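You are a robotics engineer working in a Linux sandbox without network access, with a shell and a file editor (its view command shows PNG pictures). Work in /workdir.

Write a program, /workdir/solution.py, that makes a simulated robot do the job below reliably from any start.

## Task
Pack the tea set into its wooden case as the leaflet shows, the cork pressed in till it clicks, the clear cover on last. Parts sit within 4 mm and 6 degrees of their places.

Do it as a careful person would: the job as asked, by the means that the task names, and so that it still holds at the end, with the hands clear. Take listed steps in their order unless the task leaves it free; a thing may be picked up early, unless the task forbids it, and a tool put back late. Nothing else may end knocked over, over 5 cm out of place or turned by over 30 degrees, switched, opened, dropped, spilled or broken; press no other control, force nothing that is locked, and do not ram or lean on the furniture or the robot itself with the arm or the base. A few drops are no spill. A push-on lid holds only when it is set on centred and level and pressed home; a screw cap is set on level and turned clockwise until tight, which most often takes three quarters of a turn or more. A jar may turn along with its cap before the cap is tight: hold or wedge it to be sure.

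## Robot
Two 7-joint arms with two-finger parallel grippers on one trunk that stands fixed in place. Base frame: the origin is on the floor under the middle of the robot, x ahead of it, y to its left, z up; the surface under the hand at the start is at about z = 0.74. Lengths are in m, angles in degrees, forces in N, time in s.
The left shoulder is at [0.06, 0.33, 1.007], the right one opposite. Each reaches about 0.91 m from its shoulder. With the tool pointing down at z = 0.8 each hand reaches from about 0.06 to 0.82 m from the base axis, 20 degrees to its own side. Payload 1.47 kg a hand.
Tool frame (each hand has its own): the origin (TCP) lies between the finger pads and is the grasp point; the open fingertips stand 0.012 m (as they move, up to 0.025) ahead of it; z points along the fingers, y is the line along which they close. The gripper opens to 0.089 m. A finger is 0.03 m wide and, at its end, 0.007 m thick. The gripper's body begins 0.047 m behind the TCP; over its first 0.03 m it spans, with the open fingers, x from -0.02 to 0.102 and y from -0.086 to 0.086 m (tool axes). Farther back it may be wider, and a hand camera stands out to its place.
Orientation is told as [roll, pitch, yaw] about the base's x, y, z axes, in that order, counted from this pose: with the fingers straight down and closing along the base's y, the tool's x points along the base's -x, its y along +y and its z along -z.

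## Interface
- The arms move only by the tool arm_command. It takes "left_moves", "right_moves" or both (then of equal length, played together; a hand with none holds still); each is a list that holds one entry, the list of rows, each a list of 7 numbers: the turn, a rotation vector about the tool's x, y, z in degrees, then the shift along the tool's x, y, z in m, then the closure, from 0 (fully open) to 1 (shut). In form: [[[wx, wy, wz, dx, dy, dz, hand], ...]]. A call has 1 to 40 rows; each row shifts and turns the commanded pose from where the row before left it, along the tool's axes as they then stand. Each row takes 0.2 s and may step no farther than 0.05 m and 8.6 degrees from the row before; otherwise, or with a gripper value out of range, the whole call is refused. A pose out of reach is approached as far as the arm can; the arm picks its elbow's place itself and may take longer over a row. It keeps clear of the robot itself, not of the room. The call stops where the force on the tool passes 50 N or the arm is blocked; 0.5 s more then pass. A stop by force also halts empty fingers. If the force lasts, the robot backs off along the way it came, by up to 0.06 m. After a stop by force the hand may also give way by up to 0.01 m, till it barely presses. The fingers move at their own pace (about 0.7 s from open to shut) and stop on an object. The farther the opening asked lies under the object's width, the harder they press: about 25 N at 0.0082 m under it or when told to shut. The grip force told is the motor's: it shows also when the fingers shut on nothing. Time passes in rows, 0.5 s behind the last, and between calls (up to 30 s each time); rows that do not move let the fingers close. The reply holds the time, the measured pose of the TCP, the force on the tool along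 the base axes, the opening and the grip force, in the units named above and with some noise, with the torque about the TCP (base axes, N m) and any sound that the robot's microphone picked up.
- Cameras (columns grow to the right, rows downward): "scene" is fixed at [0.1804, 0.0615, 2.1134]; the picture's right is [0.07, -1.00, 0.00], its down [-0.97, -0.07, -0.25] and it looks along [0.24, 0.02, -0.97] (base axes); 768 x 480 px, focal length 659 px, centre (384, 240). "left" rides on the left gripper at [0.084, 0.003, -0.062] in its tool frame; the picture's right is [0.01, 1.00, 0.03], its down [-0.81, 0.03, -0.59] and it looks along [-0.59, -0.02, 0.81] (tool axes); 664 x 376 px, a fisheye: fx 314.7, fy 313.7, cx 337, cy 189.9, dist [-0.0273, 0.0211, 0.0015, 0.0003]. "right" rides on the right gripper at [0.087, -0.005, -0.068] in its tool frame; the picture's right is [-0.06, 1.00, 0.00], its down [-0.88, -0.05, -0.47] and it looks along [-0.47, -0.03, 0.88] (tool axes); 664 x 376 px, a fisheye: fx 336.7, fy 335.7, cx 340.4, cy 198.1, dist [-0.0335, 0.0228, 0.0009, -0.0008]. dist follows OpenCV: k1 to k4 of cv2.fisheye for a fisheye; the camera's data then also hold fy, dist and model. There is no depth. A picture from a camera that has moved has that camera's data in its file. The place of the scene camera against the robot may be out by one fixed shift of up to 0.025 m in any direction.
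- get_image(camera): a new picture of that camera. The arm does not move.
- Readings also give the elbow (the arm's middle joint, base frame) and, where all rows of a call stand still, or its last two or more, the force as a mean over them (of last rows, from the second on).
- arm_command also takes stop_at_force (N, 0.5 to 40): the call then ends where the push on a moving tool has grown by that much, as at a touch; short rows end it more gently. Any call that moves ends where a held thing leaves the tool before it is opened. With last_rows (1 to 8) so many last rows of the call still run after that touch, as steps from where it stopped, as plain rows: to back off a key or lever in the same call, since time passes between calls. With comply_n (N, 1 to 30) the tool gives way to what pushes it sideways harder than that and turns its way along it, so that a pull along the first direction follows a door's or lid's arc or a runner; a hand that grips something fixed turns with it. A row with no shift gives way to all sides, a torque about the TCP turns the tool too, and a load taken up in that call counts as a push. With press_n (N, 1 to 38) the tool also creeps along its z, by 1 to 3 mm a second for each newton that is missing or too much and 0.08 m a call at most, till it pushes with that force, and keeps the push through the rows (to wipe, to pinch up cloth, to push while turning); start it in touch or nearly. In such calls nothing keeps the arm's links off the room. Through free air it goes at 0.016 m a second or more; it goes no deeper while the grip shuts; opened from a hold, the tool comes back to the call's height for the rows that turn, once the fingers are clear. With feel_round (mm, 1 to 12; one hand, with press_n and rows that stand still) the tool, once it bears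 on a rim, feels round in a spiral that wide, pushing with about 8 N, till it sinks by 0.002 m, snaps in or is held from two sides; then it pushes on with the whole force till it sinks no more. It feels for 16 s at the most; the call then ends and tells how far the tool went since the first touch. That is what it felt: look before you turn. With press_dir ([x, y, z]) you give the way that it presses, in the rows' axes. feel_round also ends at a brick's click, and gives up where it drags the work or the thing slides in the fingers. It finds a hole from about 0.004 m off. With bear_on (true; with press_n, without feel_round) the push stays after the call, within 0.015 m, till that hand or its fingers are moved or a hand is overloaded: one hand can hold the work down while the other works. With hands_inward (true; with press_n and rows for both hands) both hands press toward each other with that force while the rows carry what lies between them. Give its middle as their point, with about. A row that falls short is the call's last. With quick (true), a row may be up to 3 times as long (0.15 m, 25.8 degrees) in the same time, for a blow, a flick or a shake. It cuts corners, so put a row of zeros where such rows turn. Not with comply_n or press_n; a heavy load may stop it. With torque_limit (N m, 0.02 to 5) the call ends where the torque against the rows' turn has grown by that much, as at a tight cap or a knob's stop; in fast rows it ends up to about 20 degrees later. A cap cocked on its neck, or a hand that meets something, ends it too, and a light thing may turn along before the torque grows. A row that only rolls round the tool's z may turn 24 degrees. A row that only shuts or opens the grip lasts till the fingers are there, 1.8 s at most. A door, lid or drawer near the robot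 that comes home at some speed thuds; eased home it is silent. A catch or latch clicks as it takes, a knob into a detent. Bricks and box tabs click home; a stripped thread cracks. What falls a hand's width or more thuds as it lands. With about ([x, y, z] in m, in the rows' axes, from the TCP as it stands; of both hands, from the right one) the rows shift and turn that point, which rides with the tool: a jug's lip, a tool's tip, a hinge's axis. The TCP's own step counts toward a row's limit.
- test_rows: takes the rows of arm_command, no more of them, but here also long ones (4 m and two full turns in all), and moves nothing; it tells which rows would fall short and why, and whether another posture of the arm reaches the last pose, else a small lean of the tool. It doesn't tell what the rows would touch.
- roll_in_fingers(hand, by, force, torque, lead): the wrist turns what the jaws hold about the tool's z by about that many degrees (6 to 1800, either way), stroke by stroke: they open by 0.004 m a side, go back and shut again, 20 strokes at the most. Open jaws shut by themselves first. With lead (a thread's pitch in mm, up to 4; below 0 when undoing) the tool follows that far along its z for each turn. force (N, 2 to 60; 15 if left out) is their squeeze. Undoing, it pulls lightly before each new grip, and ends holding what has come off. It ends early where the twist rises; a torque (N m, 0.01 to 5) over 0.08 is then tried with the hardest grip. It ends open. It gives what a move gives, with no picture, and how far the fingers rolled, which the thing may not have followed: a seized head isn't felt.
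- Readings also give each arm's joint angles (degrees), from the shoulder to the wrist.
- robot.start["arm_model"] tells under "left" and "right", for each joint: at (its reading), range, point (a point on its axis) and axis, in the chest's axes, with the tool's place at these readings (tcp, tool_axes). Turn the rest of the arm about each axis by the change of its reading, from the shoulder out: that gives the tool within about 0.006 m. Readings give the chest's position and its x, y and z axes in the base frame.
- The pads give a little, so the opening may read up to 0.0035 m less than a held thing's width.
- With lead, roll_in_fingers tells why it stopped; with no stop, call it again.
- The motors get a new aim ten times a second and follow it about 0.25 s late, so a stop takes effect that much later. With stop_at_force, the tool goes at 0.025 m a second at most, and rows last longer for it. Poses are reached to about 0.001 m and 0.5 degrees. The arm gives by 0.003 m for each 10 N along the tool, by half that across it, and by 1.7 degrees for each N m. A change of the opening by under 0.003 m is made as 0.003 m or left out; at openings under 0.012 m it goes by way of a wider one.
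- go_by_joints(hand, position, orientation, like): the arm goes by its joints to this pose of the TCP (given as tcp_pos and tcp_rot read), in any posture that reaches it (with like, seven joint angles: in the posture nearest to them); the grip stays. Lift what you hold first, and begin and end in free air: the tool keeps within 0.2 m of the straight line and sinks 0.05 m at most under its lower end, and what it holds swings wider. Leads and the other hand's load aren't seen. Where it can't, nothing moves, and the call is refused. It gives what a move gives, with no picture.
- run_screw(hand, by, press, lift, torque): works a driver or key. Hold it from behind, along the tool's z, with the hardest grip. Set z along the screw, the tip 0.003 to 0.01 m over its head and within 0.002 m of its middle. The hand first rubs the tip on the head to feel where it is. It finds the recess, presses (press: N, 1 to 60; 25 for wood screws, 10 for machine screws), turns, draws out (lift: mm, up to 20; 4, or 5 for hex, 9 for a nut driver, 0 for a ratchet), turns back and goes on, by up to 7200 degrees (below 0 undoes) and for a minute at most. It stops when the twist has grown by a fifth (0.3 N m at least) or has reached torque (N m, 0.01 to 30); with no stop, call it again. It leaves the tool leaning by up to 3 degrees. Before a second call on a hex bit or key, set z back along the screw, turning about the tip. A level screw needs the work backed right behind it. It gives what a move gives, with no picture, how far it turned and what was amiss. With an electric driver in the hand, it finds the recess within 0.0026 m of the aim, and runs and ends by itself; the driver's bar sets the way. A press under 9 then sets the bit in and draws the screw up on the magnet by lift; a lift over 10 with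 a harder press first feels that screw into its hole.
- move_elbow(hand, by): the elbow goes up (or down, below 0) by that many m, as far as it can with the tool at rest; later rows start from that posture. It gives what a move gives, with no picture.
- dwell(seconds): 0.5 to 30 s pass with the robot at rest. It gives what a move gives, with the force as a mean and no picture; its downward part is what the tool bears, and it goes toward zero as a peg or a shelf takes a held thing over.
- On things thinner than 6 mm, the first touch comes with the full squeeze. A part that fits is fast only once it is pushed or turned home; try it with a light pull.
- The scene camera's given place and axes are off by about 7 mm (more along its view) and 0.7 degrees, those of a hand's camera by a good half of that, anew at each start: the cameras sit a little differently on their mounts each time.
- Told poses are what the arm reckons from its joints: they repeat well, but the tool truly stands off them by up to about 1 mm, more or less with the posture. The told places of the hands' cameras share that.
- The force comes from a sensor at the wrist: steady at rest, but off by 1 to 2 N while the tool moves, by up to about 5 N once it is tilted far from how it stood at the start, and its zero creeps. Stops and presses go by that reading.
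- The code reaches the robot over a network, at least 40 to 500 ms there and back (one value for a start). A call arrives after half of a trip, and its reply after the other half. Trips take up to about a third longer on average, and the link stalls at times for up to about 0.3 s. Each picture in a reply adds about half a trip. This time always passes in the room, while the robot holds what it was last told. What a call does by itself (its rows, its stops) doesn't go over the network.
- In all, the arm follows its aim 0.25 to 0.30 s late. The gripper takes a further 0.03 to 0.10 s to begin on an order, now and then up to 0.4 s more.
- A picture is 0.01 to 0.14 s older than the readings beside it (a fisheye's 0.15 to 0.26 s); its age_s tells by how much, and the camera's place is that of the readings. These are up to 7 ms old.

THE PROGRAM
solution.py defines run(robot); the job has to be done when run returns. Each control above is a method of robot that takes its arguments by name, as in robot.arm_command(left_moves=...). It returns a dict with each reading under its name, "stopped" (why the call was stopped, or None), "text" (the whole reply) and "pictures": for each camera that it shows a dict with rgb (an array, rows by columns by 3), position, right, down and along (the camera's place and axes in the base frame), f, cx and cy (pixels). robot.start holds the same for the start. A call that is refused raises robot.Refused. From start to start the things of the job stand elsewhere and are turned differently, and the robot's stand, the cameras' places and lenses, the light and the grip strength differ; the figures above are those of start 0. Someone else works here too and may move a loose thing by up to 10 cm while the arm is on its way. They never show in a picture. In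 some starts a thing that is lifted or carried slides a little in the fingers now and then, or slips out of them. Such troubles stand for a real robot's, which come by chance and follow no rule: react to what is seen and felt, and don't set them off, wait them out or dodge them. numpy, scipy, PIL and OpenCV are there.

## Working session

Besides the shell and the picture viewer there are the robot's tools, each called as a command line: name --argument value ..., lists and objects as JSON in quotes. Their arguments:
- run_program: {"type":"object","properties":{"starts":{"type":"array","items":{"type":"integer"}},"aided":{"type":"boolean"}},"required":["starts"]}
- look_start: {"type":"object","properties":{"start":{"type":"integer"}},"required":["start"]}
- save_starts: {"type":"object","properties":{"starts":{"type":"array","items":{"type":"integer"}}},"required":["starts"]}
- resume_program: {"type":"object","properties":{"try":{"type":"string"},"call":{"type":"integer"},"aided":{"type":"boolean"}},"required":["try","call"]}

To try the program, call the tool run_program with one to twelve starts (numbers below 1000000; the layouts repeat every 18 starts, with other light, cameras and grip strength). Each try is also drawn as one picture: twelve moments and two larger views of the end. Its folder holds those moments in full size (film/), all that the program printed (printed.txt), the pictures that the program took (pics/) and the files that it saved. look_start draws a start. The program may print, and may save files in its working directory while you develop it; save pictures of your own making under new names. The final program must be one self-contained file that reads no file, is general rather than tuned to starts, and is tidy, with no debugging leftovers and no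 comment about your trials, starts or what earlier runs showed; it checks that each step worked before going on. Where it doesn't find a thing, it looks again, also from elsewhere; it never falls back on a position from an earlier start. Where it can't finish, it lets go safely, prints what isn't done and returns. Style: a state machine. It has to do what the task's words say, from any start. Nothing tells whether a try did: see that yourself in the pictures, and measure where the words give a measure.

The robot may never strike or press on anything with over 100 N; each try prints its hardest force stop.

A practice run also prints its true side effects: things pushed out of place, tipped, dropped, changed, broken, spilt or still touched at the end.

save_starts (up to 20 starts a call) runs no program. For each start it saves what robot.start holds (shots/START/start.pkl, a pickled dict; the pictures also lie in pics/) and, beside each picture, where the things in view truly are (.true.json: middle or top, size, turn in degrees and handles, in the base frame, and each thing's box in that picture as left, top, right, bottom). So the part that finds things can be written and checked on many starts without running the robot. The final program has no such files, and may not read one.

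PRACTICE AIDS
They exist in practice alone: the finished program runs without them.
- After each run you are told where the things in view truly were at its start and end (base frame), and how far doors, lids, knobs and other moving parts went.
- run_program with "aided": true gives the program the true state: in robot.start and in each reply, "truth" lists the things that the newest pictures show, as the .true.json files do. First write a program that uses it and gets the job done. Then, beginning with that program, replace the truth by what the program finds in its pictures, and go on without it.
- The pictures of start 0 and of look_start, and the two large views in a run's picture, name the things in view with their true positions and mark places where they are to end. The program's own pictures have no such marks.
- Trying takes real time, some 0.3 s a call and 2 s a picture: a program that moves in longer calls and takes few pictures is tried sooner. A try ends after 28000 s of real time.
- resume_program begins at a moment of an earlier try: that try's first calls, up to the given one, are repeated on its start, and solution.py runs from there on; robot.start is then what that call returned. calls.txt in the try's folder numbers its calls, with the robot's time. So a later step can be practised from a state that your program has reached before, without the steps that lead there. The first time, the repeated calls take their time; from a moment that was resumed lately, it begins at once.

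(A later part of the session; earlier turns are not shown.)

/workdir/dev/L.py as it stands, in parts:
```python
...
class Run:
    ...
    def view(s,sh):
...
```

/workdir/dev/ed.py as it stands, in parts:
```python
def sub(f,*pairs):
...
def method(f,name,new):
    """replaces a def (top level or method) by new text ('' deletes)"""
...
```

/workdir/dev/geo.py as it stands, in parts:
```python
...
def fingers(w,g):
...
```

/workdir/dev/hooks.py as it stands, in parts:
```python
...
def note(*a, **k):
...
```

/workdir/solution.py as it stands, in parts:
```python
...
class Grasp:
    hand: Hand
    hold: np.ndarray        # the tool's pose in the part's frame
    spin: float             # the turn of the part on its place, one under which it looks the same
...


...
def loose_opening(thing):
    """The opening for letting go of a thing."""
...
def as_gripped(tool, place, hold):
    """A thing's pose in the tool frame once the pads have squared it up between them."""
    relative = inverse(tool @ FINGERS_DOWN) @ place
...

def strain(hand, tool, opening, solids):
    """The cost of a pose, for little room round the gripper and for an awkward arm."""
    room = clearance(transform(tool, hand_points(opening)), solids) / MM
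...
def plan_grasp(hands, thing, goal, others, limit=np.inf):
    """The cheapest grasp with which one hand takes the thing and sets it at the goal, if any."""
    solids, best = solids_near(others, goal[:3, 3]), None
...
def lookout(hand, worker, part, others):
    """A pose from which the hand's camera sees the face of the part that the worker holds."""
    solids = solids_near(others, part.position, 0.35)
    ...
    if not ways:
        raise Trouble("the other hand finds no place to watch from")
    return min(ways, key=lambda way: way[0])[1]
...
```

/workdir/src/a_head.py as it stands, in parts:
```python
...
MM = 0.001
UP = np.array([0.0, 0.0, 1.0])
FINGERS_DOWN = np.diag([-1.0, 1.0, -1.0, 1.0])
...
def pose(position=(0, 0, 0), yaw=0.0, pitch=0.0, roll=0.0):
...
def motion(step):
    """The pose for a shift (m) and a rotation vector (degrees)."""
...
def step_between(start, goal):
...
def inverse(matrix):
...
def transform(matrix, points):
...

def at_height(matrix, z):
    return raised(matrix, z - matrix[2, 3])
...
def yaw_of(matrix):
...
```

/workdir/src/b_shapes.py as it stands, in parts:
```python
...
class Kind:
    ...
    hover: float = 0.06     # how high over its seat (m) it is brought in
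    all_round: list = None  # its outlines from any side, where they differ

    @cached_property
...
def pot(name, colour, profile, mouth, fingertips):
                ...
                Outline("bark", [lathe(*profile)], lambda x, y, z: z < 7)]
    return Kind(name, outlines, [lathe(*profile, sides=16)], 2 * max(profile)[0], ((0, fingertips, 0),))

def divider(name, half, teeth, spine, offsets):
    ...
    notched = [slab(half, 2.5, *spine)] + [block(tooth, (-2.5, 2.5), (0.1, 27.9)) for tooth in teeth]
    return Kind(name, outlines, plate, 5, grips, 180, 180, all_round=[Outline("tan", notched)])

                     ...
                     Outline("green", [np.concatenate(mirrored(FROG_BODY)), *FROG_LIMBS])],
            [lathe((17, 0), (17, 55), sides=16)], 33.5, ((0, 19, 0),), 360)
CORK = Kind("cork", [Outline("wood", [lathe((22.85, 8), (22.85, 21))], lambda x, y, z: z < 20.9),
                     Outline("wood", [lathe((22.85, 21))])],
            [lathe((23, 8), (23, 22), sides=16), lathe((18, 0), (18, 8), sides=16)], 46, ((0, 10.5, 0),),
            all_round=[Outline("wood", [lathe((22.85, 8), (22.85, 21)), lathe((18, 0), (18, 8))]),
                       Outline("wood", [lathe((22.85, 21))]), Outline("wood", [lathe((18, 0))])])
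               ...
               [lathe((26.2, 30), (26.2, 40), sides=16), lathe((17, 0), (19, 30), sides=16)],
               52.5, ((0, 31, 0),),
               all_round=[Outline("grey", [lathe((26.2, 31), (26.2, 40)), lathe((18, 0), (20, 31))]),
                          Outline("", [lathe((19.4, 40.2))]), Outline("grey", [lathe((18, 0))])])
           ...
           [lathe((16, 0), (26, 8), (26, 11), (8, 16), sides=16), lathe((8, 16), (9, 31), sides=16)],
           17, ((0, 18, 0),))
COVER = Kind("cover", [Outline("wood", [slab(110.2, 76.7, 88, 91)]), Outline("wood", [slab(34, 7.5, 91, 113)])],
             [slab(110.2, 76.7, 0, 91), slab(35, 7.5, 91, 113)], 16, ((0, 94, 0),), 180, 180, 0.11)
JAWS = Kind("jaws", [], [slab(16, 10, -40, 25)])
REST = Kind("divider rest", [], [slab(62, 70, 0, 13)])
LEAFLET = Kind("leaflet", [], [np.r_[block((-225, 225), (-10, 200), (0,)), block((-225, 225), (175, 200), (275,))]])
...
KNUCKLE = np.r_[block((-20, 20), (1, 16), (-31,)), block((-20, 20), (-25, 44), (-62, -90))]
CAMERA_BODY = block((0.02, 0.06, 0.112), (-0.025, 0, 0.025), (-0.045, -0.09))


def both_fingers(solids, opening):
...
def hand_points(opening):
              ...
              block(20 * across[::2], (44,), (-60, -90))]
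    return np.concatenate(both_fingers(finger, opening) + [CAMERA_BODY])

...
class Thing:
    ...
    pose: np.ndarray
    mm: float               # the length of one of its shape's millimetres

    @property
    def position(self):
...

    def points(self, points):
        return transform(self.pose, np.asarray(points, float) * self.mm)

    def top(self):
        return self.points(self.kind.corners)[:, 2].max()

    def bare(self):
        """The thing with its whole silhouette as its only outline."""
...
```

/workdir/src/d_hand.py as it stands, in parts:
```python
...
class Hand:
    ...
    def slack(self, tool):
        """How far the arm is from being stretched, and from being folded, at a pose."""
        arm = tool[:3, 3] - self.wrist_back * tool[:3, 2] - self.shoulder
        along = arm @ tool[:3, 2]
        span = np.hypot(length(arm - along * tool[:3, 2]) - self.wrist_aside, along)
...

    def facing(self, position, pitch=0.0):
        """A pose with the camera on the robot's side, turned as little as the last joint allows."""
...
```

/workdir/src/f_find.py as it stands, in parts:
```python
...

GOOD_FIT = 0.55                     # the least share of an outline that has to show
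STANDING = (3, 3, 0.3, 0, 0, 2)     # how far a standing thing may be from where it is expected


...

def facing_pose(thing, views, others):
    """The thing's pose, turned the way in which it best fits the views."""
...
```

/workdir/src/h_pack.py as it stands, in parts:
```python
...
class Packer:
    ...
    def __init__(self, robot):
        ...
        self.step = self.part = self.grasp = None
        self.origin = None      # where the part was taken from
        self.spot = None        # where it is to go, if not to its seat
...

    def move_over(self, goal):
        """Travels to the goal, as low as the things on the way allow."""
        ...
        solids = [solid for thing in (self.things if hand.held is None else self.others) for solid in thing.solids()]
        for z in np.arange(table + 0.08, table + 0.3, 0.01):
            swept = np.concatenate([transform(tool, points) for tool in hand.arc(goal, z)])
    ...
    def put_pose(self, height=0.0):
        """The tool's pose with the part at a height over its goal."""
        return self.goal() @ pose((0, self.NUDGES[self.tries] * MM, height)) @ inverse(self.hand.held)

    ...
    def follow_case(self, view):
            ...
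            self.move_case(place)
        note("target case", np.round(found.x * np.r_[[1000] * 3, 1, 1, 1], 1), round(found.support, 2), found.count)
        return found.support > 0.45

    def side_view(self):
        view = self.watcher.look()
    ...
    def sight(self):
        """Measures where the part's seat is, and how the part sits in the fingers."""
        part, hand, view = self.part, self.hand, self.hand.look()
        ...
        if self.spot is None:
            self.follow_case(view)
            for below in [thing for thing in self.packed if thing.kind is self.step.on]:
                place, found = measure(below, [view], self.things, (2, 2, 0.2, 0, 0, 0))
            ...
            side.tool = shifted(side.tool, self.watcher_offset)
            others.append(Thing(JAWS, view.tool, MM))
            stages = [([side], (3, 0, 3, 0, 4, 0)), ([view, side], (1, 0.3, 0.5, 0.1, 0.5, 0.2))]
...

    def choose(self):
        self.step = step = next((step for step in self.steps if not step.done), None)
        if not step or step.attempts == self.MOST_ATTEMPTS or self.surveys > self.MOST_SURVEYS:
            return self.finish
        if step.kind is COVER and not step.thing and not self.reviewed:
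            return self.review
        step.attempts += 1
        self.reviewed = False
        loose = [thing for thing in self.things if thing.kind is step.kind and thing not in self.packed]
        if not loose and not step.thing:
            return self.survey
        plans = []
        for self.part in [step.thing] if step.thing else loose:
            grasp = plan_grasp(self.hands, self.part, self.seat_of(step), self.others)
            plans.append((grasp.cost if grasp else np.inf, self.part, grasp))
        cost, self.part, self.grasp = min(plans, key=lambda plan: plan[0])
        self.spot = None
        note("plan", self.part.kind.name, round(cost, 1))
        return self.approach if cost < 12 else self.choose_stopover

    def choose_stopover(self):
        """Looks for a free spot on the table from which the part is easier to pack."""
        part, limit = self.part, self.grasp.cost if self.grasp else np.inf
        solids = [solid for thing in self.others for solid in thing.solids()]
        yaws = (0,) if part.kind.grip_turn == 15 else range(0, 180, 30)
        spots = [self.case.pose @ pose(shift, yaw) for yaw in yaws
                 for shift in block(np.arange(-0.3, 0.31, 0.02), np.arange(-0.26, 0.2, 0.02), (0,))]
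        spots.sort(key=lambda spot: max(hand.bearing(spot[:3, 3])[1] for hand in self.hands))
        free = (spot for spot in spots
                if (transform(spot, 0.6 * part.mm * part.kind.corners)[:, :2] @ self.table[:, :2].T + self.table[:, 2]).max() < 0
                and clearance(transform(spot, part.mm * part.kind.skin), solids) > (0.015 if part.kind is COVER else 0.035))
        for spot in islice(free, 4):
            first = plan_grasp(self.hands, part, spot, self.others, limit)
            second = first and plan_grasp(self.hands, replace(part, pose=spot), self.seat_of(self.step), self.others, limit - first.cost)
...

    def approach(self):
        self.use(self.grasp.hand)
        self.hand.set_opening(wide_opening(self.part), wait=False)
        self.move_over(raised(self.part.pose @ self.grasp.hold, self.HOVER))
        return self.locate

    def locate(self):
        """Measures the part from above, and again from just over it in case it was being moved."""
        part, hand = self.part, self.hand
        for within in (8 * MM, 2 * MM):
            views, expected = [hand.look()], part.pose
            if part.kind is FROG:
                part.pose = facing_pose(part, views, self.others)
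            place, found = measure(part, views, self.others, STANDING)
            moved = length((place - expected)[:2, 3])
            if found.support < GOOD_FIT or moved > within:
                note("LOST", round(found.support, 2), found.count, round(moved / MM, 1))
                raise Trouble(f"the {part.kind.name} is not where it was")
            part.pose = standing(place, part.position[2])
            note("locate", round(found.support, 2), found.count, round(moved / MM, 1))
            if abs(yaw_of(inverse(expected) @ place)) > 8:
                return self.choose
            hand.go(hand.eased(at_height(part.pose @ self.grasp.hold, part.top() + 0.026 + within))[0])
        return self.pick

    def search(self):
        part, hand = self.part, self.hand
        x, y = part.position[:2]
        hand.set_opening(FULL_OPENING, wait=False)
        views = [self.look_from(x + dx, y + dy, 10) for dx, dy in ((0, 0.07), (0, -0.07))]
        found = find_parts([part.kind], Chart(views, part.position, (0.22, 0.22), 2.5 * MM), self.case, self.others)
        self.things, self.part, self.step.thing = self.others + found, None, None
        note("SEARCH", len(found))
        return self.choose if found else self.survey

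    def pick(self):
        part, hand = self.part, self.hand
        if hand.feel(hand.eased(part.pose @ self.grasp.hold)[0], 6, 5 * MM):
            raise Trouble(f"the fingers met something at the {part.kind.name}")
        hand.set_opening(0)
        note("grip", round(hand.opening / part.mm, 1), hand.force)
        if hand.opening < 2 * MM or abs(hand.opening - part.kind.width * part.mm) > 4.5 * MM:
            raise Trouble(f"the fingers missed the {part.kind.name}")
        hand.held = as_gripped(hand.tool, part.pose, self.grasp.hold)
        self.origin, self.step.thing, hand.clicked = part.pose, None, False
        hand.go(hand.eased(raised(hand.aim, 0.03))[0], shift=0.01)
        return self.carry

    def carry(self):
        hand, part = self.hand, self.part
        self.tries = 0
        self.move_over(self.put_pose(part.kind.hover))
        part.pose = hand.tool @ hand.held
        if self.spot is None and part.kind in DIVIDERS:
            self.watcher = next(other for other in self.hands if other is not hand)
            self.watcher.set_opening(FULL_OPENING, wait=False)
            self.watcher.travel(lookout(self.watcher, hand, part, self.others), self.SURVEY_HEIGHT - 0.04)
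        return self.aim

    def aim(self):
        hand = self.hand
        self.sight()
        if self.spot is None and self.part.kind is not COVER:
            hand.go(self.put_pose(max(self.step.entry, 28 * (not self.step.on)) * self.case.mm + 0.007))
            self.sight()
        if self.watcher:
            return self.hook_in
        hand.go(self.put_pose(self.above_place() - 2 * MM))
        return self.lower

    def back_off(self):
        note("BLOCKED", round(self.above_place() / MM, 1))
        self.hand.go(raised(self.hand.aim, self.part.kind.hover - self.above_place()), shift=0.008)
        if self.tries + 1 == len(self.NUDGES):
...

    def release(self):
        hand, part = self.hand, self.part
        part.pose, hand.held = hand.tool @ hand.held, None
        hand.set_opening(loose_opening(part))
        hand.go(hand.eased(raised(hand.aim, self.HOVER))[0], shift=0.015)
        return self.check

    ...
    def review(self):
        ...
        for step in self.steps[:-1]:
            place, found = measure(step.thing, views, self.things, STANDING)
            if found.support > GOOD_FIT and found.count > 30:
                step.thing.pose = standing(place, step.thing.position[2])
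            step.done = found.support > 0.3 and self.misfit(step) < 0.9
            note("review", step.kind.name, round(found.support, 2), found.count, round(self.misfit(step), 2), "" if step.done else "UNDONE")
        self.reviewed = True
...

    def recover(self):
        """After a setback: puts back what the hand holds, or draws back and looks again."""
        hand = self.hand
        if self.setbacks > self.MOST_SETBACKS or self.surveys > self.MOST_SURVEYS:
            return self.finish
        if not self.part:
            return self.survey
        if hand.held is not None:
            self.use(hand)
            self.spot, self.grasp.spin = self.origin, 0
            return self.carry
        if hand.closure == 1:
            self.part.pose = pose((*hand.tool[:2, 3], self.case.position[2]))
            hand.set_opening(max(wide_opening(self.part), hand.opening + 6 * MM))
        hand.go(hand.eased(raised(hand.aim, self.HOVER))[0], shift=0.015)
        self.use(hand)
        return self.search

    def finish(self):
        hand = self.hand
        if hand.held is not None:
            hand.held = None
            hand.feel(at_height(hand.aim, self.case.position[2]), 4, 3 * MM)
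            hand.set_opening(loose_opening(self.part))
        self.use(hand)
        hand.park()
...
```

```bash
cd /workdir; cp -r src dev/src_020; cat > src/g_plan.py <<'EOF'
# ---------------------------------------------------------------- choosing a grasp

@dataclass
class Grasp:
    hand: Hand
    hold: np.ndarray        # the tool's pose in the part's frame
    held: np.ndarray        # the part's pose in the tool frame, where the tool may lean to be in reach
    width: float            # of the part between the pads
    opening: float          # for taking it
    cost: float
    spin: float = 0.0       # the turn of the part on its place, one under which it looks the same
    then: "Grasp" = None    # how the other hand takes the part over

    @property
    def loose(self):
        """The opening for letting go."""
        return max(self.width + 6 * MM, 13 * MM)


def backed(tool, distance):
    return tool @ pose((0, 0, -distance))


def solids_near(things, position, reach=0.2):
    return [solid for thing in things if length((thing.position - position)[:2]) < reach + thing.kind.radius * thing.mm
            for solid in thing.solids()]


def as_gripped(tool, place, hold):
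    """A thing's pose in the tool frame once the pads have squared it up between them."""
    relative = inverse(tool) @ place @ hold
    pitch = np.degrees(np.arctan2(relative[0, 2], relative[2, 2]))
    return pose(relative[:3, 3] * (1, 0, 1), pitch=pitch) @ inverse(hold)


def strain(hand, tool, opening, solids):
    """The cost of a pose, for little room round the gripper and for an awkward arm."""
    room = clearance(transform(tool, hand_points(opening)), solids) / MM
    roll, distance = abs(hand.roll_for(tool)), hand.bearing(tool[:3, 3])[1]
    most = 166 - max(0, tilt_of(tool @ FINGERS_DOWN) - 20) / 4
    if roll > most or room < -1:
        return np.inf
    return 12 * np.exp(-room / 1.5) + np.exp(-room / 10) + (roll / most) ** 12 + 2 * (distance / 0.72) ** 8


def packing_grips(thing):
    """The grips with which a thing can be packed, as (the fingertips' place in its frame, width, cost)."""
    kind = thing.kind
    for (offset, fingertips, cost), turn in product(kind.grips, range(0, 360, kind.grip_turn)):
        yield pose(yaw=turn) @ pose((-offset * thing.mm, 0, fingertips * thing.mm)), kind.width * thing.mm, cost


def lifting_grips(thing):
    """The grips from above on a thing that has fallen over: a divider by its edges, others across their axis."""
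    height, width = np.array(thing.kind.waist) * thing.mm
    if thing.kind in DIVIDERS:
        for offset, side, turn in product((14, -14, 45, -45), (90, -90), (0, 180)):
            yield pose((offset * thing.mm, 0, height), roll=side) @ pose(-2 * thing.mm * UP, turn), width, abs(offset) / 20
        return
    x, y, z = thing.pose[:3, 2]
    for depth, turn in product((8, 4), range(0, 360, 180 if z > -0.98 else 45)):
        place = pose(transform(thing.pose, height * UP) - depth * MM * UP, np.degrees(np.arctan2(y, x)) + turn)
        yield inverse(thing.pose) @ place, width, 8 / depth


def takes(hands, thing, grips, others):
    """The grasps that take a thing by one of the grips, cheapest first."""
    solids, grasps = solids_near(others, thing.position), []
    plays = ((8, 0),) if thing.kind in DIVIDERS else ((12, 0), (6, 2))
    for hand, (place, width, cost), (play, extra) in product(hands, grips, plays):
        hold, opening = backed(place @ FINGERS_DOWN, fingertip(width)), width + play * MM
        tool, lean = hand.eased(thing.pose @ hold)
        askew = abs(step_between(thing.pose @ hold, tool)[3])
        if lean <= 20 and askew <= 6:
            cost += extra + strain(hand, tool, opening, solids) + 0.3 * lean + askew
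            grasps.append(Grasp(hand, hold, as_gripped(tool, thing.pose, hold), width, opening, cost))
    return sorted((grasp for grasp in grasps if np.isfinite(grasp.cost)), key=lambda grasp: grasp.cost)


def plan_grasp(hands, thing, goal, others, limit=np.inf):
    """The cheapest grasp with which one hand takes the thing and sets it at the goal, if any."""
    solids, best = solids_near(others, goal[:3, 3]), None
    for grasp in takes(hands, thing, packing_grips(thing), others):
        hand = grasp.hand
        if grasp.cost >= limit:
            break
        for spin in range(0, 360, thing.kind.period):
            tool = goal @ pose(yaw=spin) @ inverse(grasp.held)
            if min(hand.slack(tool) + hand.slack(raised(tool, thing.kind.hover))) >= 0:
                swing = abs(hand.roll_for(tool) - hand.roll_for(thing.pose @ grasp.hold))
                total = grasp.cost + strain(hand, tool, grasp.loose, solids) + swing / 300
                if total < limit:
                    best, limit = replace(grasp, spin=spin, cost=total), total
    return best


def gripper(tool, opening):
    """A hand as a thing that blocks the view and the way of the other."""
    return Thing(Kind("gripper", [], both_fingers(FINGER + [KNUCKLE], opening) + [CAMERA_BODY]), tool, 1.0)


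def plan_handover(hands, thing, goal, others):
    """The grasp that lifts a fallen thing, and the pose in which it is held out to the other hand."""
    best, limit = (None, None), np.inf
    for grasp, yaw in product(takes(hands, thing, lifting_grips(thing), others)[:8], (0, 25, -25)):
        giver = grasp.hand
        toward = np.array([-grasp.hold[:3, 2], UP + 0.01 * grasp.hold[:3, 1]])    # the giver and the taker
        lean = np.arccos(toward[0, 2]) / 2 * np.sign(giver.shoulder[1]) * np.array([1, -1]) * 0.99
        turn = Rotation.align_vectors(np.c_[(0, 0), np.sin(lean), np.cos(lean)], toward)[0]
        offered = pose(MEETING_POINT, yaw) @ motion(np.r_[0, 0, 0, turn.as_rotvec(degrees=True)])
        tool = offered @ grasp.hold
        cost = grasp.cost + strain(giver, tool, grasp.opening, []) + abs(yaw) / 50
        then = plan_grasp([hand for hand in hands if hand is not giver], replace(thing, pose=offered), goal,
                          others + [gripper(tool, grasp.width)], limit - cost) if cost < limit else None
        if then:
            best, limit = (replace(grasp, then=then), offered), cost + then.cost
    return best


def lookout(hand, worker, part, others):
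    """A pose from which the hand's camera sees the face of the part that the worker holds."""
    solids = solids_near(others, part.position, 0.35)
    hull = [faces(transform(worker.tool, hand_points(worker.opening)))]
    inward = -np.sign(hand.shoulder[1])
    ways = []
    for apart, past in product(range(55, 170, 5), (0, 20, -20)):
        direction = worker.bearing(part.position)[0] + inward * apart
        position = transform(pose(part.position, direction), (-0.22, 0, 0.11))
        tool = pose(position, direction + past, -22) @ FINGERS_DOWN
        body = transform(tool, hand_points(FULL_OPENING))
        if (min(hand.slack(tool)) > 0.01 and abs(hand.roll_for(tool)) < 158
                and clearance(body, solids) > 0.025 and clearance(body, hull) > 0.05):
            unseen = hidden((tool @ hand.mount)[:3, 3], part.points(part.kind.skin) - 0.03 * UP, solids).mean()
            edge_on = np.cos(np.radians(direction - yaw_of(part.pose))) ** 4
            swing = abs(hand.roll_for(tool) - hand.roll)
            ways.append((unseen + 2 * edge_on + (45 / apart) ** 4 + abs(past) / 200 + swing / 1500, tool))
    if not ways:
        raise Trouble("the other hand finds no place to watch from")
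    return min(ways, key=lambda way: way[0])[1]


EOF
cat dev/t22.py dev/L.py dev/lg.py dev/fin.py
```

```text
from drops import *
from multiprocessing import Pool
cv2.setNumThreads(1)
def job(pat):
  out=[];fallen={}
  for r,N,T,p,a,far in drops(pat):
    i=T.index(p)
    for k,P in fallen.items(): T[k].pose=P
    if not a: fallen[i]=raised(p.pose,-1);continue
    f=f'/tmp/fallen_{r.n}_{i}.pkl'
    if len(sys.argv)>1 and not any(x in p.kind.name for x in sys.argv[1].split(',')):
        fallen[i]=pickle.load(open(f,'rb'));continue
    V=[r.view(n) for n in N];O=[t for t in T if t is not p];t0=time.time()
    t,s=find_fallen(p.kind,Chart(V,V[0].tool[:3,3],(0.2,0.2),3*MM),T[0],O)
    e=1000*length(t.middle()-a['centre']);ok=e<4 and abs(tilt_of(t.pose)-a['tilt'])<8
    fallen[i]=t.pose if e<8 else pose(a['centre'])@pose((0,0,-p.kind.height/2*p.mm));pickle.dump(fallen[i],open(f,'wb'))
    v=max(V,key=lambda v:sample(v.open,v.project(t.middle()+lathe((0.03,0)))).mean());k=2.6 if p.kind in(COVER,LONG,SHORT) else 1.2
    im=label(cv2.resize(show(v,[t],crop=(int(260*k),int(260*k))),(240,240),interpolation=cv2.INTER_AREA),'%d %s %d/%d'%(r.n,p.kind.name[:3],a['tilt'],tilt_of(t.pose)))
    out.append((ok,'%s%d t%d/%.0f e%.0f s%.2f m%.2f %.0fs'%(p.kind.name[:3],r.n,a['tilt'],tilt_of(t.pose),e,s,find_fallen.fits[0][0],time.time()-t0),im))
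  return out
if __name__=='__main__':
  R=sum(Pool(2).map(job,['020_start%d'%n for n in(41,36,34,38,40)],1),[])
  for g in (True,False): print(g,sum(x[0]==g for x in R),'; '.join(sorted(x[1] for x in R if x[0]==g)))
  sheet([x[2] for x in R if not x[0] or len(R)<11][:15] or [R[0][2]],5)
"""offline loader: from L import *  gives the solution's names and Run(dir)"""
import glob,pickle,json,os,sys,time
for _f in sorted(glob.glob('/workdir/src/*.py')): exec(compile(open(_f).read(),_f,'exec'))
np.set_printoptions(suppress=True,precision=3,linewidth=220)
NAMES={'long divider':LONG,'short divider':SHORT,'small blue cup':CUP,'white brewing mug':MUG,'steel infuser':INFUSER,'white mug lid':LID,'small red caddy':CADDY,'tea frog':FROG,'clear cover':COVER,'cork stopper':CORK,'tea set case':CASE}
def true_scale(start):
    t=json.load(open(f'/workdir/shots/{start%18}/pics/000_scene.true.json'))['things']
    nom={'long divider':[195,5,28],'short divider':[128],'tea set case':[230,163,31],'divider rest':[110,125,14],'clear cover':[220.4,153.4,113]}
    a=[(x['size'][i]*1000,n) for x in t if x['name'] in nom for i,n in enumerate(nom[x['name']])]
    return (max((u-0.5)/n for u,n in a)+min((u+0.5)/n for u,n in a))/2
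class Run:
    def __init__(s,d):
        s.dir=d=d if d.startswith('/') else '/workdir/runs/'+d; s.n=int(d.split('start')[-1].split('_')[0]); s.mm=true_scale(s.n)*MM
        s.start,s.log=pickle.load(open(d+'/log.pkl','rb')); s.start['pictures']=s.start['pics']
        for c,p in s.start['pics'].items(): p['rgb']=cv2.imread(f'{d}/pics/000_{c}.png')[:,:,::-1].copy()
        s.hands={h:Hand(s,h) for h in ('left','right')}
        fs=sorted([f for f in glob.glob(d+'/pics/*.png') if '/000_' not in f],key=lambda f:int(os.path.basename(f).split('_')[0]))
        s.shots=[];last=s.start;tag='';k=0;s.truth=list(s.start.get('truth') or [])
        for e in s.log:
            if e['call']=='note': tag=e['text']
            elif e['call']=='get_image':
                c=e['kw']['camera'];s.shots.append(dict(tag=tag,cam=c,file=fs[k] if k<len(fs) else None,pic=e['pics'][c],w=last.get(c+'_grip_width'),truth=e.get('truth'),stack=e['stack'],n=e['n'],last=last));k+=1
                for a in e.get('truth') or []:
                    if tag=='survey' and not any(a['name']==b['name'] and length(np.array(a['centre'])-b['centre'])<0.005 for b in s.truth): s.truth.append(a)
            elif 't' in e: last=e
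    def view(s,sh):
        if isinstance(sh,int): sh=[x for x in s.shots if x['n']==sh][0]
        v=View(s.hands[sh['cam']],dict(sh['pic'],rgb=cv2.imread(sh['file'])[:,:,::-1].copy()),sh['w']);v.shot=sh;return v
    def views(s,tag): return [s.view(x) for x in s.shots if x['tag'].startswith(tag)]
    def things(s,truth=None):
        return [Thing(NAMES[a['name']],pose((*a['centre'][:2],a['foot_top_z'][0]),a['yaw']),s.mm) for a in truth or s.truth if a['name'] in NAMES]
COL=sorted(glob.glob('/workdir/runs/00[78]_start*'),key=lambda d:int(d.split('start')[-1]))
def show(view,things=(),z=2,g=0.7,crop=None,blockers=True):
    im=cv2.resize((255*(view.rgb[:,:,::-1]/255.)**g).astype(np.uint8),None,fx=z,fy=z,interpolation=cv2.INTER_CUBIC)
    for t in things:
        for o in t.kind.outlines:
            _,px,n=Sighting(view,o,lambda x:inverse(view.camera)@scaled(t.pose,t.mm),[s for u in things if u is not t and blockers and u.kind is not COVER for s in u.solids()]).expected(0)
            for u in (px+.5)*z-.5: cv2.circle(im,(int(u[0]*16),int(u[1]*16)),12,(0,255,255),-1,cv2.LINE_AA,4)
    if crop is not None:
        c=(view.project(things[0].points([[0,0,things[0].kind.height/2]]))[0]+.5)*z
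        im=cv2.getRectSubPix(im,crop,(float(c[0]),float(c[1])))
    return im[::-1,::-1].copy()
def sheet(ims,cols,out='/workdir/my/a.png',scale=1):
    from mont import mont
    mont(out,ims,cols,scale,rot=False)
def label(im,t): cv2.putText(im,str(t),(4,16),0,0.5,(255,255,255),2);cv2.putText(im,str(t),(4,16),0,0.5,(0,0,255),1);return im
def calibrated(d):
    """Run with mounts and white from a cached truth-started calibration"""
    r=Run(d);f=r.dir+'/cal.pkl'
    if not os.path.exists(f):
        V=r.views('survey')+r.views('case')
        B={h:blended([v for v in V if v.hand is h]) for h in r.hands.values()}
        for h in B: calibrate_on_fingers(h,B[h])
        case=[t for t in r.things() if t.kind is CASE][0]
        calibrate_on_case(case,V,B)
        pickle.dump(({k:(h.mount,h.white) for k,h in r.hands.items()},case.pose,case.mm),open(f,'wb'))
    m,p,mm=pickle.load(open(f,'rb'))
    for k,h in r.hands.items(): h.mount,h.white=m[k]
    r.case=Thing(CASE,p,mm)
    V=r.views('survey');learn_colour('table',r.case.points(lathe((150,0),(175,0),(200,0))),V);learn_colour('brown',r.case.points(lathe((20,FLOOR),(40,FLOOR))),V)
    return r
KINDS={k.name:k for k in list(globals().values()) if isinstance(k,Kind)}
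def played(d):
    """a Packer run: calibrated as in the run"""
    r=Run(sorted(glob.glob('/workdir/runs/'+d+'*'))[0])
    for e in r.log:
        if 'hands' in e:
            for k,h in r.hands.items(): h.mount,h.white,h.palette=e['hands'][k]
    return r
def world(r,n):
    """things as believed at the first note after call n, and the part"""
    k=0
    for e in r.log:
        k=e.get('n',k)
        if k>=n and 'world' in e:
            T=[Thing(KINDS[a],p,mm) for a,p,mm in e['world']];return T,(T[e['part']] if e['part'] is not None else None)
"""python3 dev/lg.py RUNGLOB [regex] : notes of a run, with errors against the truth (mm in case axes, tilt believed/true)"""
import re
from L import *
def truth_err(kind,P,mm,truth,axes):
    c=transform(P,(0,0,kind.height/2*mm));A=[a for a in truth or [] if NAMES.get(a['name']) is kind]
    if not A: return None
    a=min(A,key=lambda a:length(c-a['centre']))
    return np.r_[(c-a['centre'])@axes[:3,:3]*1000,wrapped(yaw_of(P)-a['yaw'],kind.period if kind.period>15 else 180) if kind.grip_turn>15 or kind.period>15 else 0,tilt_of(P),a['tilt']]
def notes(d):
    s,log=pickle.load(open(d+'/log.pkl','rb'));n=0;t=0;truth=None
    for e in log:
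        n=e.get('n',n);t=e.get('t',t);truth=e.get('truth',truth);err=None;name=''
        x=e['text'] if e['call']=='note' else ('STOP '+str(e.get('stopped'))[14:90]+' '+e['stack'][0] if e.get('stopped') and 'as much as' not in e['stopped'] else None)
        if not x: continue
        w=x.split()[0]
        if e.get('part') is not None: name=e['world'][e['part']][0]
        if w in ('locate','held','check'): k,P,mm=e['world'][e['part']];err=truth_err(KINDS[k],P,mm,truth,e['world'][0][1])
        if w=='target': k,P,mm=[a for a in e['world'] if a[0]==x.split()[1]][0];err=truth_err(KINDS[k],P,mm,truth,e['world'][0][1])
        yield n,t,re.sub(r'\s+',' ',x).replace('[ ','[').replace('-0. ','0 ').replace('0. ','0 '),err,name,e
if __name__=='__main__':
  for d in sorted(glob.glob('/workdir/runs/'+sys.argv[1]+'*')):
    print('==',d.split('/')[-1])
    for n,t,x,err,name,e in notes(d):
        if len(sys.argv)>3 and not int(sys.argv[3])<=n<=int(sys.argv[4]): continue
        if (re.search(sys.argv[2],x) if len(sys.argv)>2 and sys.argv[2] else not re.match('state|locate|lower False|hook False',x)): print(n,x,name if x[0].isupper() else '','' if err is None else 'ERR '+' '.join('%.1f'%v for v in err))
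"""python3 dev/fin.py RUNGLOB : last true poses against the seats (aided runs)"""
from L import *
for d in sorted(glob.glob('/workdir/runs/'+sys.argv[1]+'*')):
    if not os.path.exists(d+'/log.pkl'): continue
    s,log=pickle.load(open(d+'/log.pkl','rb'));mm=true_scale(int(d.split('start')[-1]));T={}
    for e in log:
        new={}
        for a in e.get('truth') or []: new.setdefault(a['name'],[]).append(a)
        for k,v in new.items():
            if len(v)>=len(T.get(k,[])): T[k]=v
    c=T['tea set case'][0];C=pose((*c['centre'][:2],c['foot_top_z'][0]),c['yaw']);o=[]
    for st in leaflet_steps():
        E=[(transform(inverse(C),a['centre'])*1000-(np.array(st.seat)+(0,0,st.kind.height/2))*mm,a) for k,v in T.items() if NAMES.get(k) is st.kind for a in v]
        e,a=min(E,key=lambda x:length(x[0]))
        o.append('%s %.0f,%.0f,%.0f'%(st.kind.name[:3],*e)+('/t%d'%a['tilt'] if a['tilt']>1 else '')+('/y%d'%wrapped(a['yaw']-c['yaw']) if st.kind is FROG else '')+('!!' if length(e[:2])>3.3 else ''))
    print(d.split('start')[-1],' '.join(o).replace('-0','0'))
```

```bash
cd /workdir/dev; cat > /tmp/e1.py <<'EOF'
from ed import *
sub('g_plan','''    return [solid for thing in things if length((thing.position - position)[:2]) < reach + thing.kind.radius * thing.mm
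            for solid in thing.solids()]
''','''    near = [thing for thing in things if length((thing.position - position)[:2]) < reach + thing.kind.radius * thing.mm]
    table = [table_solid(thing) for thing in things if thing.kind is CASE]
    return [solid for thing in near for solid in thing.solids()] + table
''','UP + 0.01 * grasp.hold[:3, 1]])','UP + 0.01 * grasp.hold[:3, 0]])',
'''# ---------------------------------------------------------------- choosing a grasp
''','''# ---------------------------------------------------------------- choosing a grasp

MEETING_POINT = (0.42, 0.0, 0.98)   # where one hand holds a part out to the other

''')
sub('b_shapes','''    all_round: list = None  # its outlines from any side, where they differ
''','''    waist: tuple = ()       # the height and width at which it is lifted when it has fallen over
    all_round: list = None  # its outlines from any side, where they differ
''',
'''    return Kind(name, outlines, [lathe(*profile, sides=16)], 2 * max(profile)[0], ((0, fingertips, 0),))''',
'''    radii, heights = zip(*profile)
    return Kind(name, outlines, [lathe(*profile, sides=16)], 2 * max(radii), ((0, fingertips, 0),),
                waist=(11, 2 * np.interp(23, heights, radii)))''',
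'grips, 180, 180, all_round=','grips, 180, 180, waist=(14, 28), all_round=',
'33.5, ((0, 19, 0),), 360)','33.5, ((0, 19, 0),), 360, waist=(0, 33.5))',
'''46, ((0, 10.5, 0),),
''','''46, ((0, 10.5, 0),), waist=(13, 46),
''',
'''52.5, ((0, 31, 0),),
''','''52.5, ((0, 31, 0),), waist=(11, 39),
''',
'17, ((0, 18, 0),))','17, ((0, 18, 0),), waist=(9.5, 51.4))',
'''    def top(self):
        return self.points(self.kind.corners)[:, 2].max()

''','',
'''    def points(self, points):''','''    @property
    def upright(self):
        return tilt_of(self.pose) < 0.01

    def points(self, points):''',
'''    mm: float               # the length of one of its shape's millimetres
''','''    mm: float               # the length of one of its shape's millimetres
    touched: bool = False   # whether the fingers have been at it
''')
method('d_hand','roll_for','''
    def arm(self, tool):
        """The way from the shoulder to the wrist at a pose."""
        return tool[:3, 3] - self.wrist_back * tool[:3, 2] - self.shoulder

    def roll_for(self, tool):
        """About the last joint's angle at a pose; it is 180 with the camera facing the elbow."""
        arm = self.arm(tool)
        bend = unit(np.cross(arm, np.cross(arm, UP))) * np.sqrt(max(self.stretch ** 2 - arm @ arm, 0))
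        x, y, _ = (arm + bend) @ tool[:3, :3]
        return np.degrees(np.arctan2(y, x))
''')
sub('d_hand','''        arm = tool[:3, 3] - self.wrist_back * tool[:3, 2] - self.shoulder
        along''','''        arm = self.arm(tool)
        along''')
EOF
python3 /tmp/e1.py 2>&1 | tail -3 || true
cp /tmp/e1.py e1.py; python3 e1.py; rm e1.py
cat > /tmp/r.py <<'EOF'
import sys;sys.path.insert(0,'/workdir/dev')
from L import *
E=[]
for d in glob.glob('/workdir/runs/018*'):
    r=Run(d)
    for e in r.log:
        if 'side' in e and 'left_tcp_pos' in e and e['call']=='arm_command':
            h=r.hands[e['side']];h.read(e)
            old=wrapped(yaw_of(h.tool @ FINGERS_DOWN) - h.bearing(h.tool[:3, 3])[0] + 180)
            E.append((tilt_of(h.tool@FINGERS_DOWN),h.twist,wrapped(old-h.roll),wrapped(h.roll_for(h.tool)-h.roll)))
E=np.array(E);print(h.stretch,h.wrist_back,h.wrist_aside)
for m in (E[:,0]<3,E[:,0]>15): print(m.sum(),np.percentile(abs(E[m,1:]),[50,90,100],axis=0).T)
EOF
python3 /tmp/r.py
```

```text
  File "/tmp/e1.py", line 1, in <module>
    from ed import *
ModuleNotFoundError: No module named 'ed'
0.6489149780738515 0.24677526 0.07593704218042337
2004 [[ 20.9    43.47  151.1  ]
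 [  5.166  16.63   58.693]
 [  5.215  16.61   58.658]]
181 [[ 19.3    65.9   120.1  ]
 [  5.561  15.074  42.431]
 [  2.201  10.506  24.048]]
```

```bash
cd /workdir/dev; cat > e1.py <<'EOF'
from ed import *
method('g_plan','lifting_grips','''
def lifting_grips(thing):
    """The grips from above on a thing that has fallen over: a divider by its edges, others across their axis."""
    height, width = np.array(thing.kind.waist) * thing.mm
    x, y, z = thing.pose[:3, 2]
    if thing.kind in DIVIDERS:
        for offset, side, turn in product((14, -14, 45, -45), (90, -90), (0, 180)):
            yield pose((offset * thing.mm, 0, height), roll=side) @ pose(yaw=turn), width, abs(offset) / 20
    else:
        for turn in range(0, 360, 180 if z > -0.98 else 45):
            place = pose(transform(thing.pose, height * UP) - 4 * MM * UP, np.degrees(np.arctan2(y, x)) + turn)
            yield inverse(thing.pose) @ place, width, 0
''')
sub('b_shapes','''    touched: bool = False   # whether the fingers have been at it
''','''    home: np.ndarray = None  # where it stood when the fingers first went for it
''','''JAWS = Kind("jaws", [], [slab(16, 10, -40, 25)])
''','',
'''(-0.045, -0.09))
''','''(-0.045, -0.09))
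WRIST = lathe((0.04, -0.11), (0.045, -0.18), (0.05, -0.25), sides=8)
''','both_fingers(finger, opening) + [CAMERA_BODY])','both_fingers(finger, opening) + [CAMERA_BODY, WRIST])',
'16, ((0, 94, 0),), 180, 180, 0.11)','16, ((0, 94, 0),), 180, 180, 0.11)')
sub('f_find','''STANDING = (3, 3, 0.3, 0, 0, 2)     # how far a standing thing may be from where it is expected
''','','GOOD_FIT = 0.55                     #','GOOD_FIT = 0.55     #',
'''def facing_pose(''','''def measure_at_rest(thing, views, others):
    """Measures a thing that is not held. One that stands upright keeps its height."""
    if not thing.upright:
        return measure(thing.all_round(), views, others, (2, 2, 2, 2, 2, 2))
    place, found = measure(thing, views, others, (3, 3, 0.3, 0, 0, 2))
    return standing(place, thing.position[2]), found


def facing_pose(''')
sub('a_head','''def at_height(''','''def backed(tool, distance):
    return tool @ pose((0, 0, -distance))


def at_height(''')
sub('g_plan','''def backed(tool, distance):
    return tool @ pose((0, 0, -distance))


''','')
sub('d_hand','''    def facing(self''','''    def let_go(self, opening, distance):
        """Opens the fingers and draws them back."""
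        self.held = None
        self.set_opening(opening)
        self.go(self.eased(backed(self.aim, distance))[0], shift=0.015)

    def facing(self''')
sub('h_pack','''        self.origin = None      # where''','''        self.giver = None       # the grasp of a hand that holds the part out to the other
        self.origin = None      # where''',
'''    def move_over(self, goal):''','''    def look_at(self, position):
        return [self.look_from(position[0], position[1] + aside, 10) for aside in (0.07, -0.07)]

    def move_over(self, goal):''',
'''        for z in np.arange(table + 0.08, table + 0.3, 0.01):''','''        lean = max(tilt_of(tool @ FINGERS_DOWN) for tool in (hand.aim, goal))
        for z in np.arange(table + 0.08 + min(lean, 90) * 2 * MM, table + 0.3, 0.01):''',
'''        return self.goal() @ pose((0, self.NUDGES[self.tries] * MM, height)) @ inverse(self.hand.held)''',
'''        return raised(self.goal() @ pose((0, self.NUDGES[self.tries] * MM, 0)), height) @ inverse(self.hand.held)''',
'''        """Measures where the part's seat is, and how the part sits in the fingers."""''',
'''        """Measures the part's seat, and how the part sits in the fingers. Tells whether the seat is there."""''',
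'''            self.follow_case(view)
            for below''','''            if not self.follow_case(view):
                return False
            for below''',
'Thing(JAWS, view.tool, MM)','gripper(view.tool, view.opening)',
'''round(found.support, 2), found.count)

    # ---- states''','''round(found.support, 2), found.count)
        return True

    # ---- states''')
method('h_pack','choose','''
    def choose(self):
        """Picks the part and the grasp for the first step that is not done."""
        self.step = step = next((step for step in self.steps if not step.done), None)
        if not step or step.attempts == self.MOST_ATTEMPTS or self.surveys > self.MOST_SURVEYS:
            return self.finish
        loose = [thing for thing in self.things if thing.kind is step.kind and thing not in self.packed]
        parts = [step.thing] if step.thing else [thing for thing in loose if thing.home is not None] or loose
        if not parts:
            return self.survey
        self.spot = None
        if step.kind is COVER and not self.reviewed:
            if parts[0].upright and not overlap(parts[0], self.case):
                return self.review
            self.spot = parts[0].home
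        step.attempts += 1
        goal = self.seat_of(step) if self.spot is None else self.spot
        plans = []
        for self.part in parts:
            grasp = plan_grasp(self.hands, self.part, goal, self.others) if tilt_of(self.part.pose) < 50 else None
            plans.append((grasp.cost if grasp else np.inf, self.part, grasp))
        cost, self.part, self.grasp = min(plans, key=lambda plan: plan[0])
        note("plan", self.part.kind.name, round(cost, 1))
        if tilt_of(self.part.pose) >= 50:
            return self.choose_handover
        return self.approach if cost < 12 else self.choose_stopover

    def choose_handover(self):
        self.grasp, self.spot = plan_handover(self.hands, self.part, self.seat_of(self.step), self.others)
        if not self.grasp:
            raise Trouble(f"no hand gets hold of the fallen {self.part.kind.name}")
        return self.approach
''')
method('h_pack','approach','''
    def approach(self):
        self.use(self.grasp.hand)
        self.hand.set_opening(self.grasp.opening, wait=False)
        self.move_over(backed(self.part.pose @ self.grasp.hold, self.HOVER))
        return self.locate
''')
method('h_pack','locate','''
    def locate(self):
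        """Measures the part from above, and again from just over it in case it was being moved."""
        part, hand, hold = self.part, self.hand, self.grasp.hold
        top = -transform(inverse(hold), part.kind.corners * part.mm)[:, 2].min()
        for within in (8 * MM, 2 * MM if part.upright else 4 * MM):
            views, expected = [hand.look()], part.pose
            if part.kind is FROG and part.upright:
                part.pose = facing_pose(part, views, self.others)
            place, found = measure_at_rest(part, views, self.others)
            moved = length((place - expected)[:3, 3])
            if found.support < GOOD_FIT or moved > within:
                note("LOST", round(found.support, 2), found.count, round(moved / MM, 1))
                raise Trouble(f"the {part.kind.name} is not where it was")
            part.pose = place
            note("locate", round(found.support, 2), found.count, round(moved / MM, 1))
            if abs(yaw_of(inverse(expected) @ place)) > 8:
                return self.choose
            hand.go(hand.eased(backed(place @ hold, top + 0.026 + within))[0])
        return self.pick
''')
method('h_pack','search','''
    def search(self):
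        """Looks for a part that someone has moved on the table."""
        part = self.part
        self.hand.set_opening(FULL_OPENING, wait=False)
        chart = Chart(self.look_at(part.position), part.position, (0.22, 0.22), 2.5 * MM)
        found = find_parts([part.kind], chart, self.case, self.others)
        note("SEARCH", len(found))
        if not found:
            return self.search_fallen
        part.pose = found[0].pose
        return self.choose

    def search_fallen(self):
        """Looks from three sides for a part that may lie anywhere and any way up."""
        part, hand = self.part, self.hand
        hand.set_opening(FULL_OPENING, wait=False)
        position = np.r_[part.middle()[:2], self.case.position[2] + part.kind.height * part.mm + 0.13]
        views = []
        for roll in sorted((-120, 0, 120), reverse=bool(hand.roll > 0)):
            self.move_over(pose(position, hand.bearing(position)[0] + roll - 180) @ FINGERS_DOWN)
            views.append(hand.look())
        self.follow_case(views[-1])
        self.step.thing = None
        place = find_fallen(part.kind, Chart(views, position, (0.2, 0.2), 3 * MM), self.case, self.others)
        note("FALLEN", place is not None, [round(entry[1], 2) for entry in find_fallen.fits[:4]])
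        if place is None:
            self.things, self.part = self.others, None
            return self.survey
        part.pose = place
        note("check fallen")
        return self.choose

    def search_case(self):
        """Looks for the case after someone has moved it."""
        case = self.case
        self.use(self.hand)
        views = self.look_at(case.position)
        guess = find_case(views, case.position[2]).pose
        guess = pose(guess[:3, 3], yaw_of(case.pose) + wrapped(yaw_of(inverse(case.pose) @ guess), 180))
        self.move_case(guess)
        self.move_case(measure(case, views, self.things, (6, 6, 0, 0, 0, 3))[0])
        note("CASE SEARCH")
        raise Trouble("the case was not where it had been")
''')
method('h_pack','pick','''
    def pick(self):
        """Grips the part and lifts it. Beside a fallen one, the fingers first feel for what it lies on."""
        part, hand, grasp = self.part, self.hand, self.grasp
        goal = hand.eased(part.pose @ grasp.hold)[0]
        if part.home is None:
            part.home = part.pose
        if hand.feel(backed(goal, 2 * MM if grasp.then else 0), 6, 5 * MM):
            raise Trouble(f"the fingers met something at the {part.kind.name}")
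        if grasp.then and hand.feel(backed(goal, -5 * MM), 3, 0.6 * MM):
            hand.go(backed(hand.aim, MM))
        hand.set_opening(0)
        note("grip", round(hand.opening / part.mm, 1), hand.force)
        if hand.opening < 2 * MM or abs(hand.opening - grasp.width) > 4.5 * MM:
            raise Trouble(f"the fingers missed the {part.kind.name}")
        hand.held, hand.clicked = as_gripped(hand.tool, part.pose, grasp.hold), False
        if self.giver:
            giver, self.giver = self.giver, None
            giver.hand.let_go(giver.opening, 2 * self.HOVER)
            self.origin = part.home
            self.use(hand)
            return self.carry
        self.origin, self.step.thing, self.reviewed = part.pose, None, False
        hand.go(hand.eased(raised(hand.aim, 0.03))[0], shift=0.01)
        return self.offer if grasp.then else self.carry

    def offer(self):
        """Holds a fallen part out to the other hand, which takes it the right way up."""
        giver, part = self.hand, self.part
        giver.travel(self.spot @ inverse(giver.held), self.SURVEY_HEIGHT)
        part.pose = giver.tool @ giver.held
        self.giver, self.grasp, self.spot = self.grasp, self.grasp.then, None
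        self.hand = hand = self.grasp.hand
        hand.set_opening(self.grasp.opening, wait=False)
        hand.travel(backed(part.pose @ self.grasp.hold, 2.5 * self.HOVER), hand.aim[2, 3])
        hand.go(backed(part.pose @ self.grasp.hold, self.HOVER))
        return self.pick
''')
method('h_pack','aim','''
    def aim(self):
        hand = self.hand
        if not self.sight():
            return self.search_case
        if self.spot is None and self.part.kind is not COVER:
            hand.go(self.put_pose(max(self.step.entry, 28 * (not self.step.on)) * self.case.mm + 0.007))
            self.sight()
        if self.watcher:
            return self.hook_in
        hand.go(self.put_pose(self.above_place() - 2 * MM))
        return self.lower
''')
method('h_pack','release','''
    def release(self):
        self.part.pose = self.goal()
        self.hand.let_go(self.grasp.loose, self.HOVER)
        return self.check
''')
sub('h_pack','''        place, found = measure(part, views, self.others, STANDING)
        if found.support < GOOD_FIT:
            raise Trouble(f"the {part.kind.name} does not stand where it was put")
        part.pose = standing(place, part.position[2])
''','''        place, found = measure_at_rest(part, views, self.others)
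        if found.support < GOOD_FIT:
            raise Trouble(f"the {part.kind.name} does not stand where it was put")
        part.pose = place
''','''            place, found = measure(step.thing, views, self.things, STANDING)
            if found.support > GOOD_FIT and found.count > 30:
                step.thing.pose = standing(place, step.thing.position[2])
            step.done = found.support > 0.3 and self.misfit(step) < 0.9
''','''            place, found = measure_at_rest(step.thing, views, self.things)
            if found.support > GOOD_FIT and found.count > 30:
                step.thing.pose = place
            step.done = found.support > 0.3 and (step.kind is CORK or self.misfit(step) < 0.9)
''')
method('h_pack','recover','''
    def recover(self):
        """After a setback: puts back what the hand holds, or draws back and looks again."""
        if self.giver:
            taker, self.grasp, self.hand, self.giver = self.grasp, self.giver, self.giver.hand, None
            taker.hand.let_go(taker.opening, 2 * self.HOVER)
        hand, part = self.hand, self.part
        if self.setbacks > self.MOST_SETBACKS or self.surveys > self.MOST_SURVEYS:
            return self.finish
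        if not part:
            return self.survey
        if hand.held is not None:
            self.use(hand)
            self.spot, self.grasp.spin = self.origin, 0
            return self.carry
        if hand.closure == 1:
            part.pose = pose((*hand.tool[:2, 3], self.case.position[2]))
        hand.let_go(hand.opening + 6 * MM, self.HOVER)
        self.use(hand)
        return self.search if part.home is None else self.search_fallen
''')
sub('h_pack','''            hand.set_opening(loose_opening(self.part))
''','''            hand.let_go(self.grasp.loose, self.HOVER)
''')
sub('g_plan','MEETING_POINT = (0.42, 0.0, 0.98)  ','MEETING_POINT = (0.42, 0.0, 1.0)   ')
EOF
python3 e1.py; rm e1.py; grep -n "wide_opening\|loose_opening\|STANDING\|\.top()\|JAWS" ../src/*; for r in 016 018; do python3 lg.py $r "target case" | awk '{print $(NF-8)}' | sort -n | head -12 | tr '\n' ' '; done; python3 lg.py 018_start28 "target case" | tail -4; cat drops.py
```

```text
320 target case [-0.1 0 -0.3 0 0 0.1] 0.97 146  ERR -0.1 -0.7 0.8 0.4 0.0 0.0
324 target case [0.4 0.4 0.1 0 0 0.1] 0.99 131  ERR 0.3 -0.3 0.8 0.5 0.0 0.0
335 target case [0.1 0.6 0.3 0 0 -0.1] 0.91 131  ERR 0.4 0.4 0.8 0.4 0.0 0.0
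343 target case [0.4 -0.3 -0.2 0 0 -0.3] 0.62 91  ERR 0.4 0.4 0.8 0.4 0.0 0.0
from L import *
def drops(pat='020'):
  for d in sorted(glob.glob('/workdir/runs/'+pat+'*/log.pkl')):
    r=played(d.split('/')[-2]);before=[];S=[]
    for e in r.log:
        if e['call']=='note' and e['text'].startswith('DROP '): far=e['text'].split()[-1];S=[];prev=list(before)
        if e['call']=='get_image': S.append(e);before+=e.get('truth') or []
        if e['call']=='note' and e['text']=='DROPPED':
            T=[Thing(KINDS[a],p,mm) for a,p,mm in e['world']];p=T[e['part']]
            A=[a for s in S for a in s['truth'] if NAMES.get(a['name']) is p.kind]
            a=max(A[::-1],key=lambda a:min(length(np.array(a['centre'])-b['centre']) for b in prev if b['name']==a['name'])) if A else None
            yield r,[s['n'] for s in S],T,p,a,far
if __name__=='__main__':
  ims=[];R=[]
  for r,N,T,p,a,far in drops():
    R.append('%s far %s: '%(p.kind.name,far)+(('tilt %d off %s'%(a['tilt'],(1000*transform(inverse(T[0].pose),a['centre'])).round().astype(int))) if a else 'unseen'))
    if a:
        v=max((r.view(n) for n in N),key=lambda v:sample(v.open,v.project(a['centre']+lathe((0.03,0)))).mean());c=v.project(np.array([a['centre']]))[0];k=2.6 if p.kind in(COVER,LONG,SHORT) else 1.2
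        ims.append(label((255*(cv2.resize(cv2.getRectSubPix(v.rgb,(int(130*k),int(130*k)),(float(c[0]),float(c[1]))),(150,150))[::-1,::-1,::-1]/255.)**.7).astype(np.uint8).copy(),'%d %s %d'%(r.n,p.kind.name[:3],a['tilt'])))
  print('; '.join(sorted(R)));sheet(ims,8)awk: cmd. line:1: (FILENAME=- FNR=1) fatal: attempt to access field -6
Traceback (most recent call last):
  File "/workdir/dev/lg.py", line 25, in <module>
    if (re.search(sys.argv[2],x) if len(sys.argv)>2 and sys.argv[2] else not re.match('state|locate|lower False|hook False',x)): print(n,x,name if x[0].isupper() else '','' if err is None else 'ERR '+' '.join('%.1f'%v for v in err))
                                                                                                                                 ~~~~~^^^^^^^^^^^^^^^^^^^^^^^^^^^^^^^^^^^^^^^^^^^^^^^^^^^^^^^^^^^^^^^^^^^^^^^^^^^^^^^^^^^^^^^^^^^^^^^^^^
BrokenPipeError: [Errno 32] Broken pipe
awk: cmd. line:1: (FILENAME=- FNR=1) fatal: attempt to access field -6
Traceback (most recent call last):
  File "/workdir/dev/lg.py", line 25, in <module>
    if (re.search(sys.argv[2],x) if len(sys.argv)>2 and sys.argv[2] else not re.match('state|locate|lower False|hook False',x)): print(n,x,name if x[0].isupper() else '','' if err is None else 'ERR '+' '.join('%.1f'%v for v in err))
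                                                                                                                                 ~~~~~^^^^^^^^^^^^^^^^^^^^^^^^^^^^^^^^^^^^^^^^^^^^^^^^^^^^^^^^^^^^^^^^^^^^^^^^^^^^^^^^^^^^^^^^^^^^^^^^^^
BrokenPipeError: [Errno 32] Broken pipe
```

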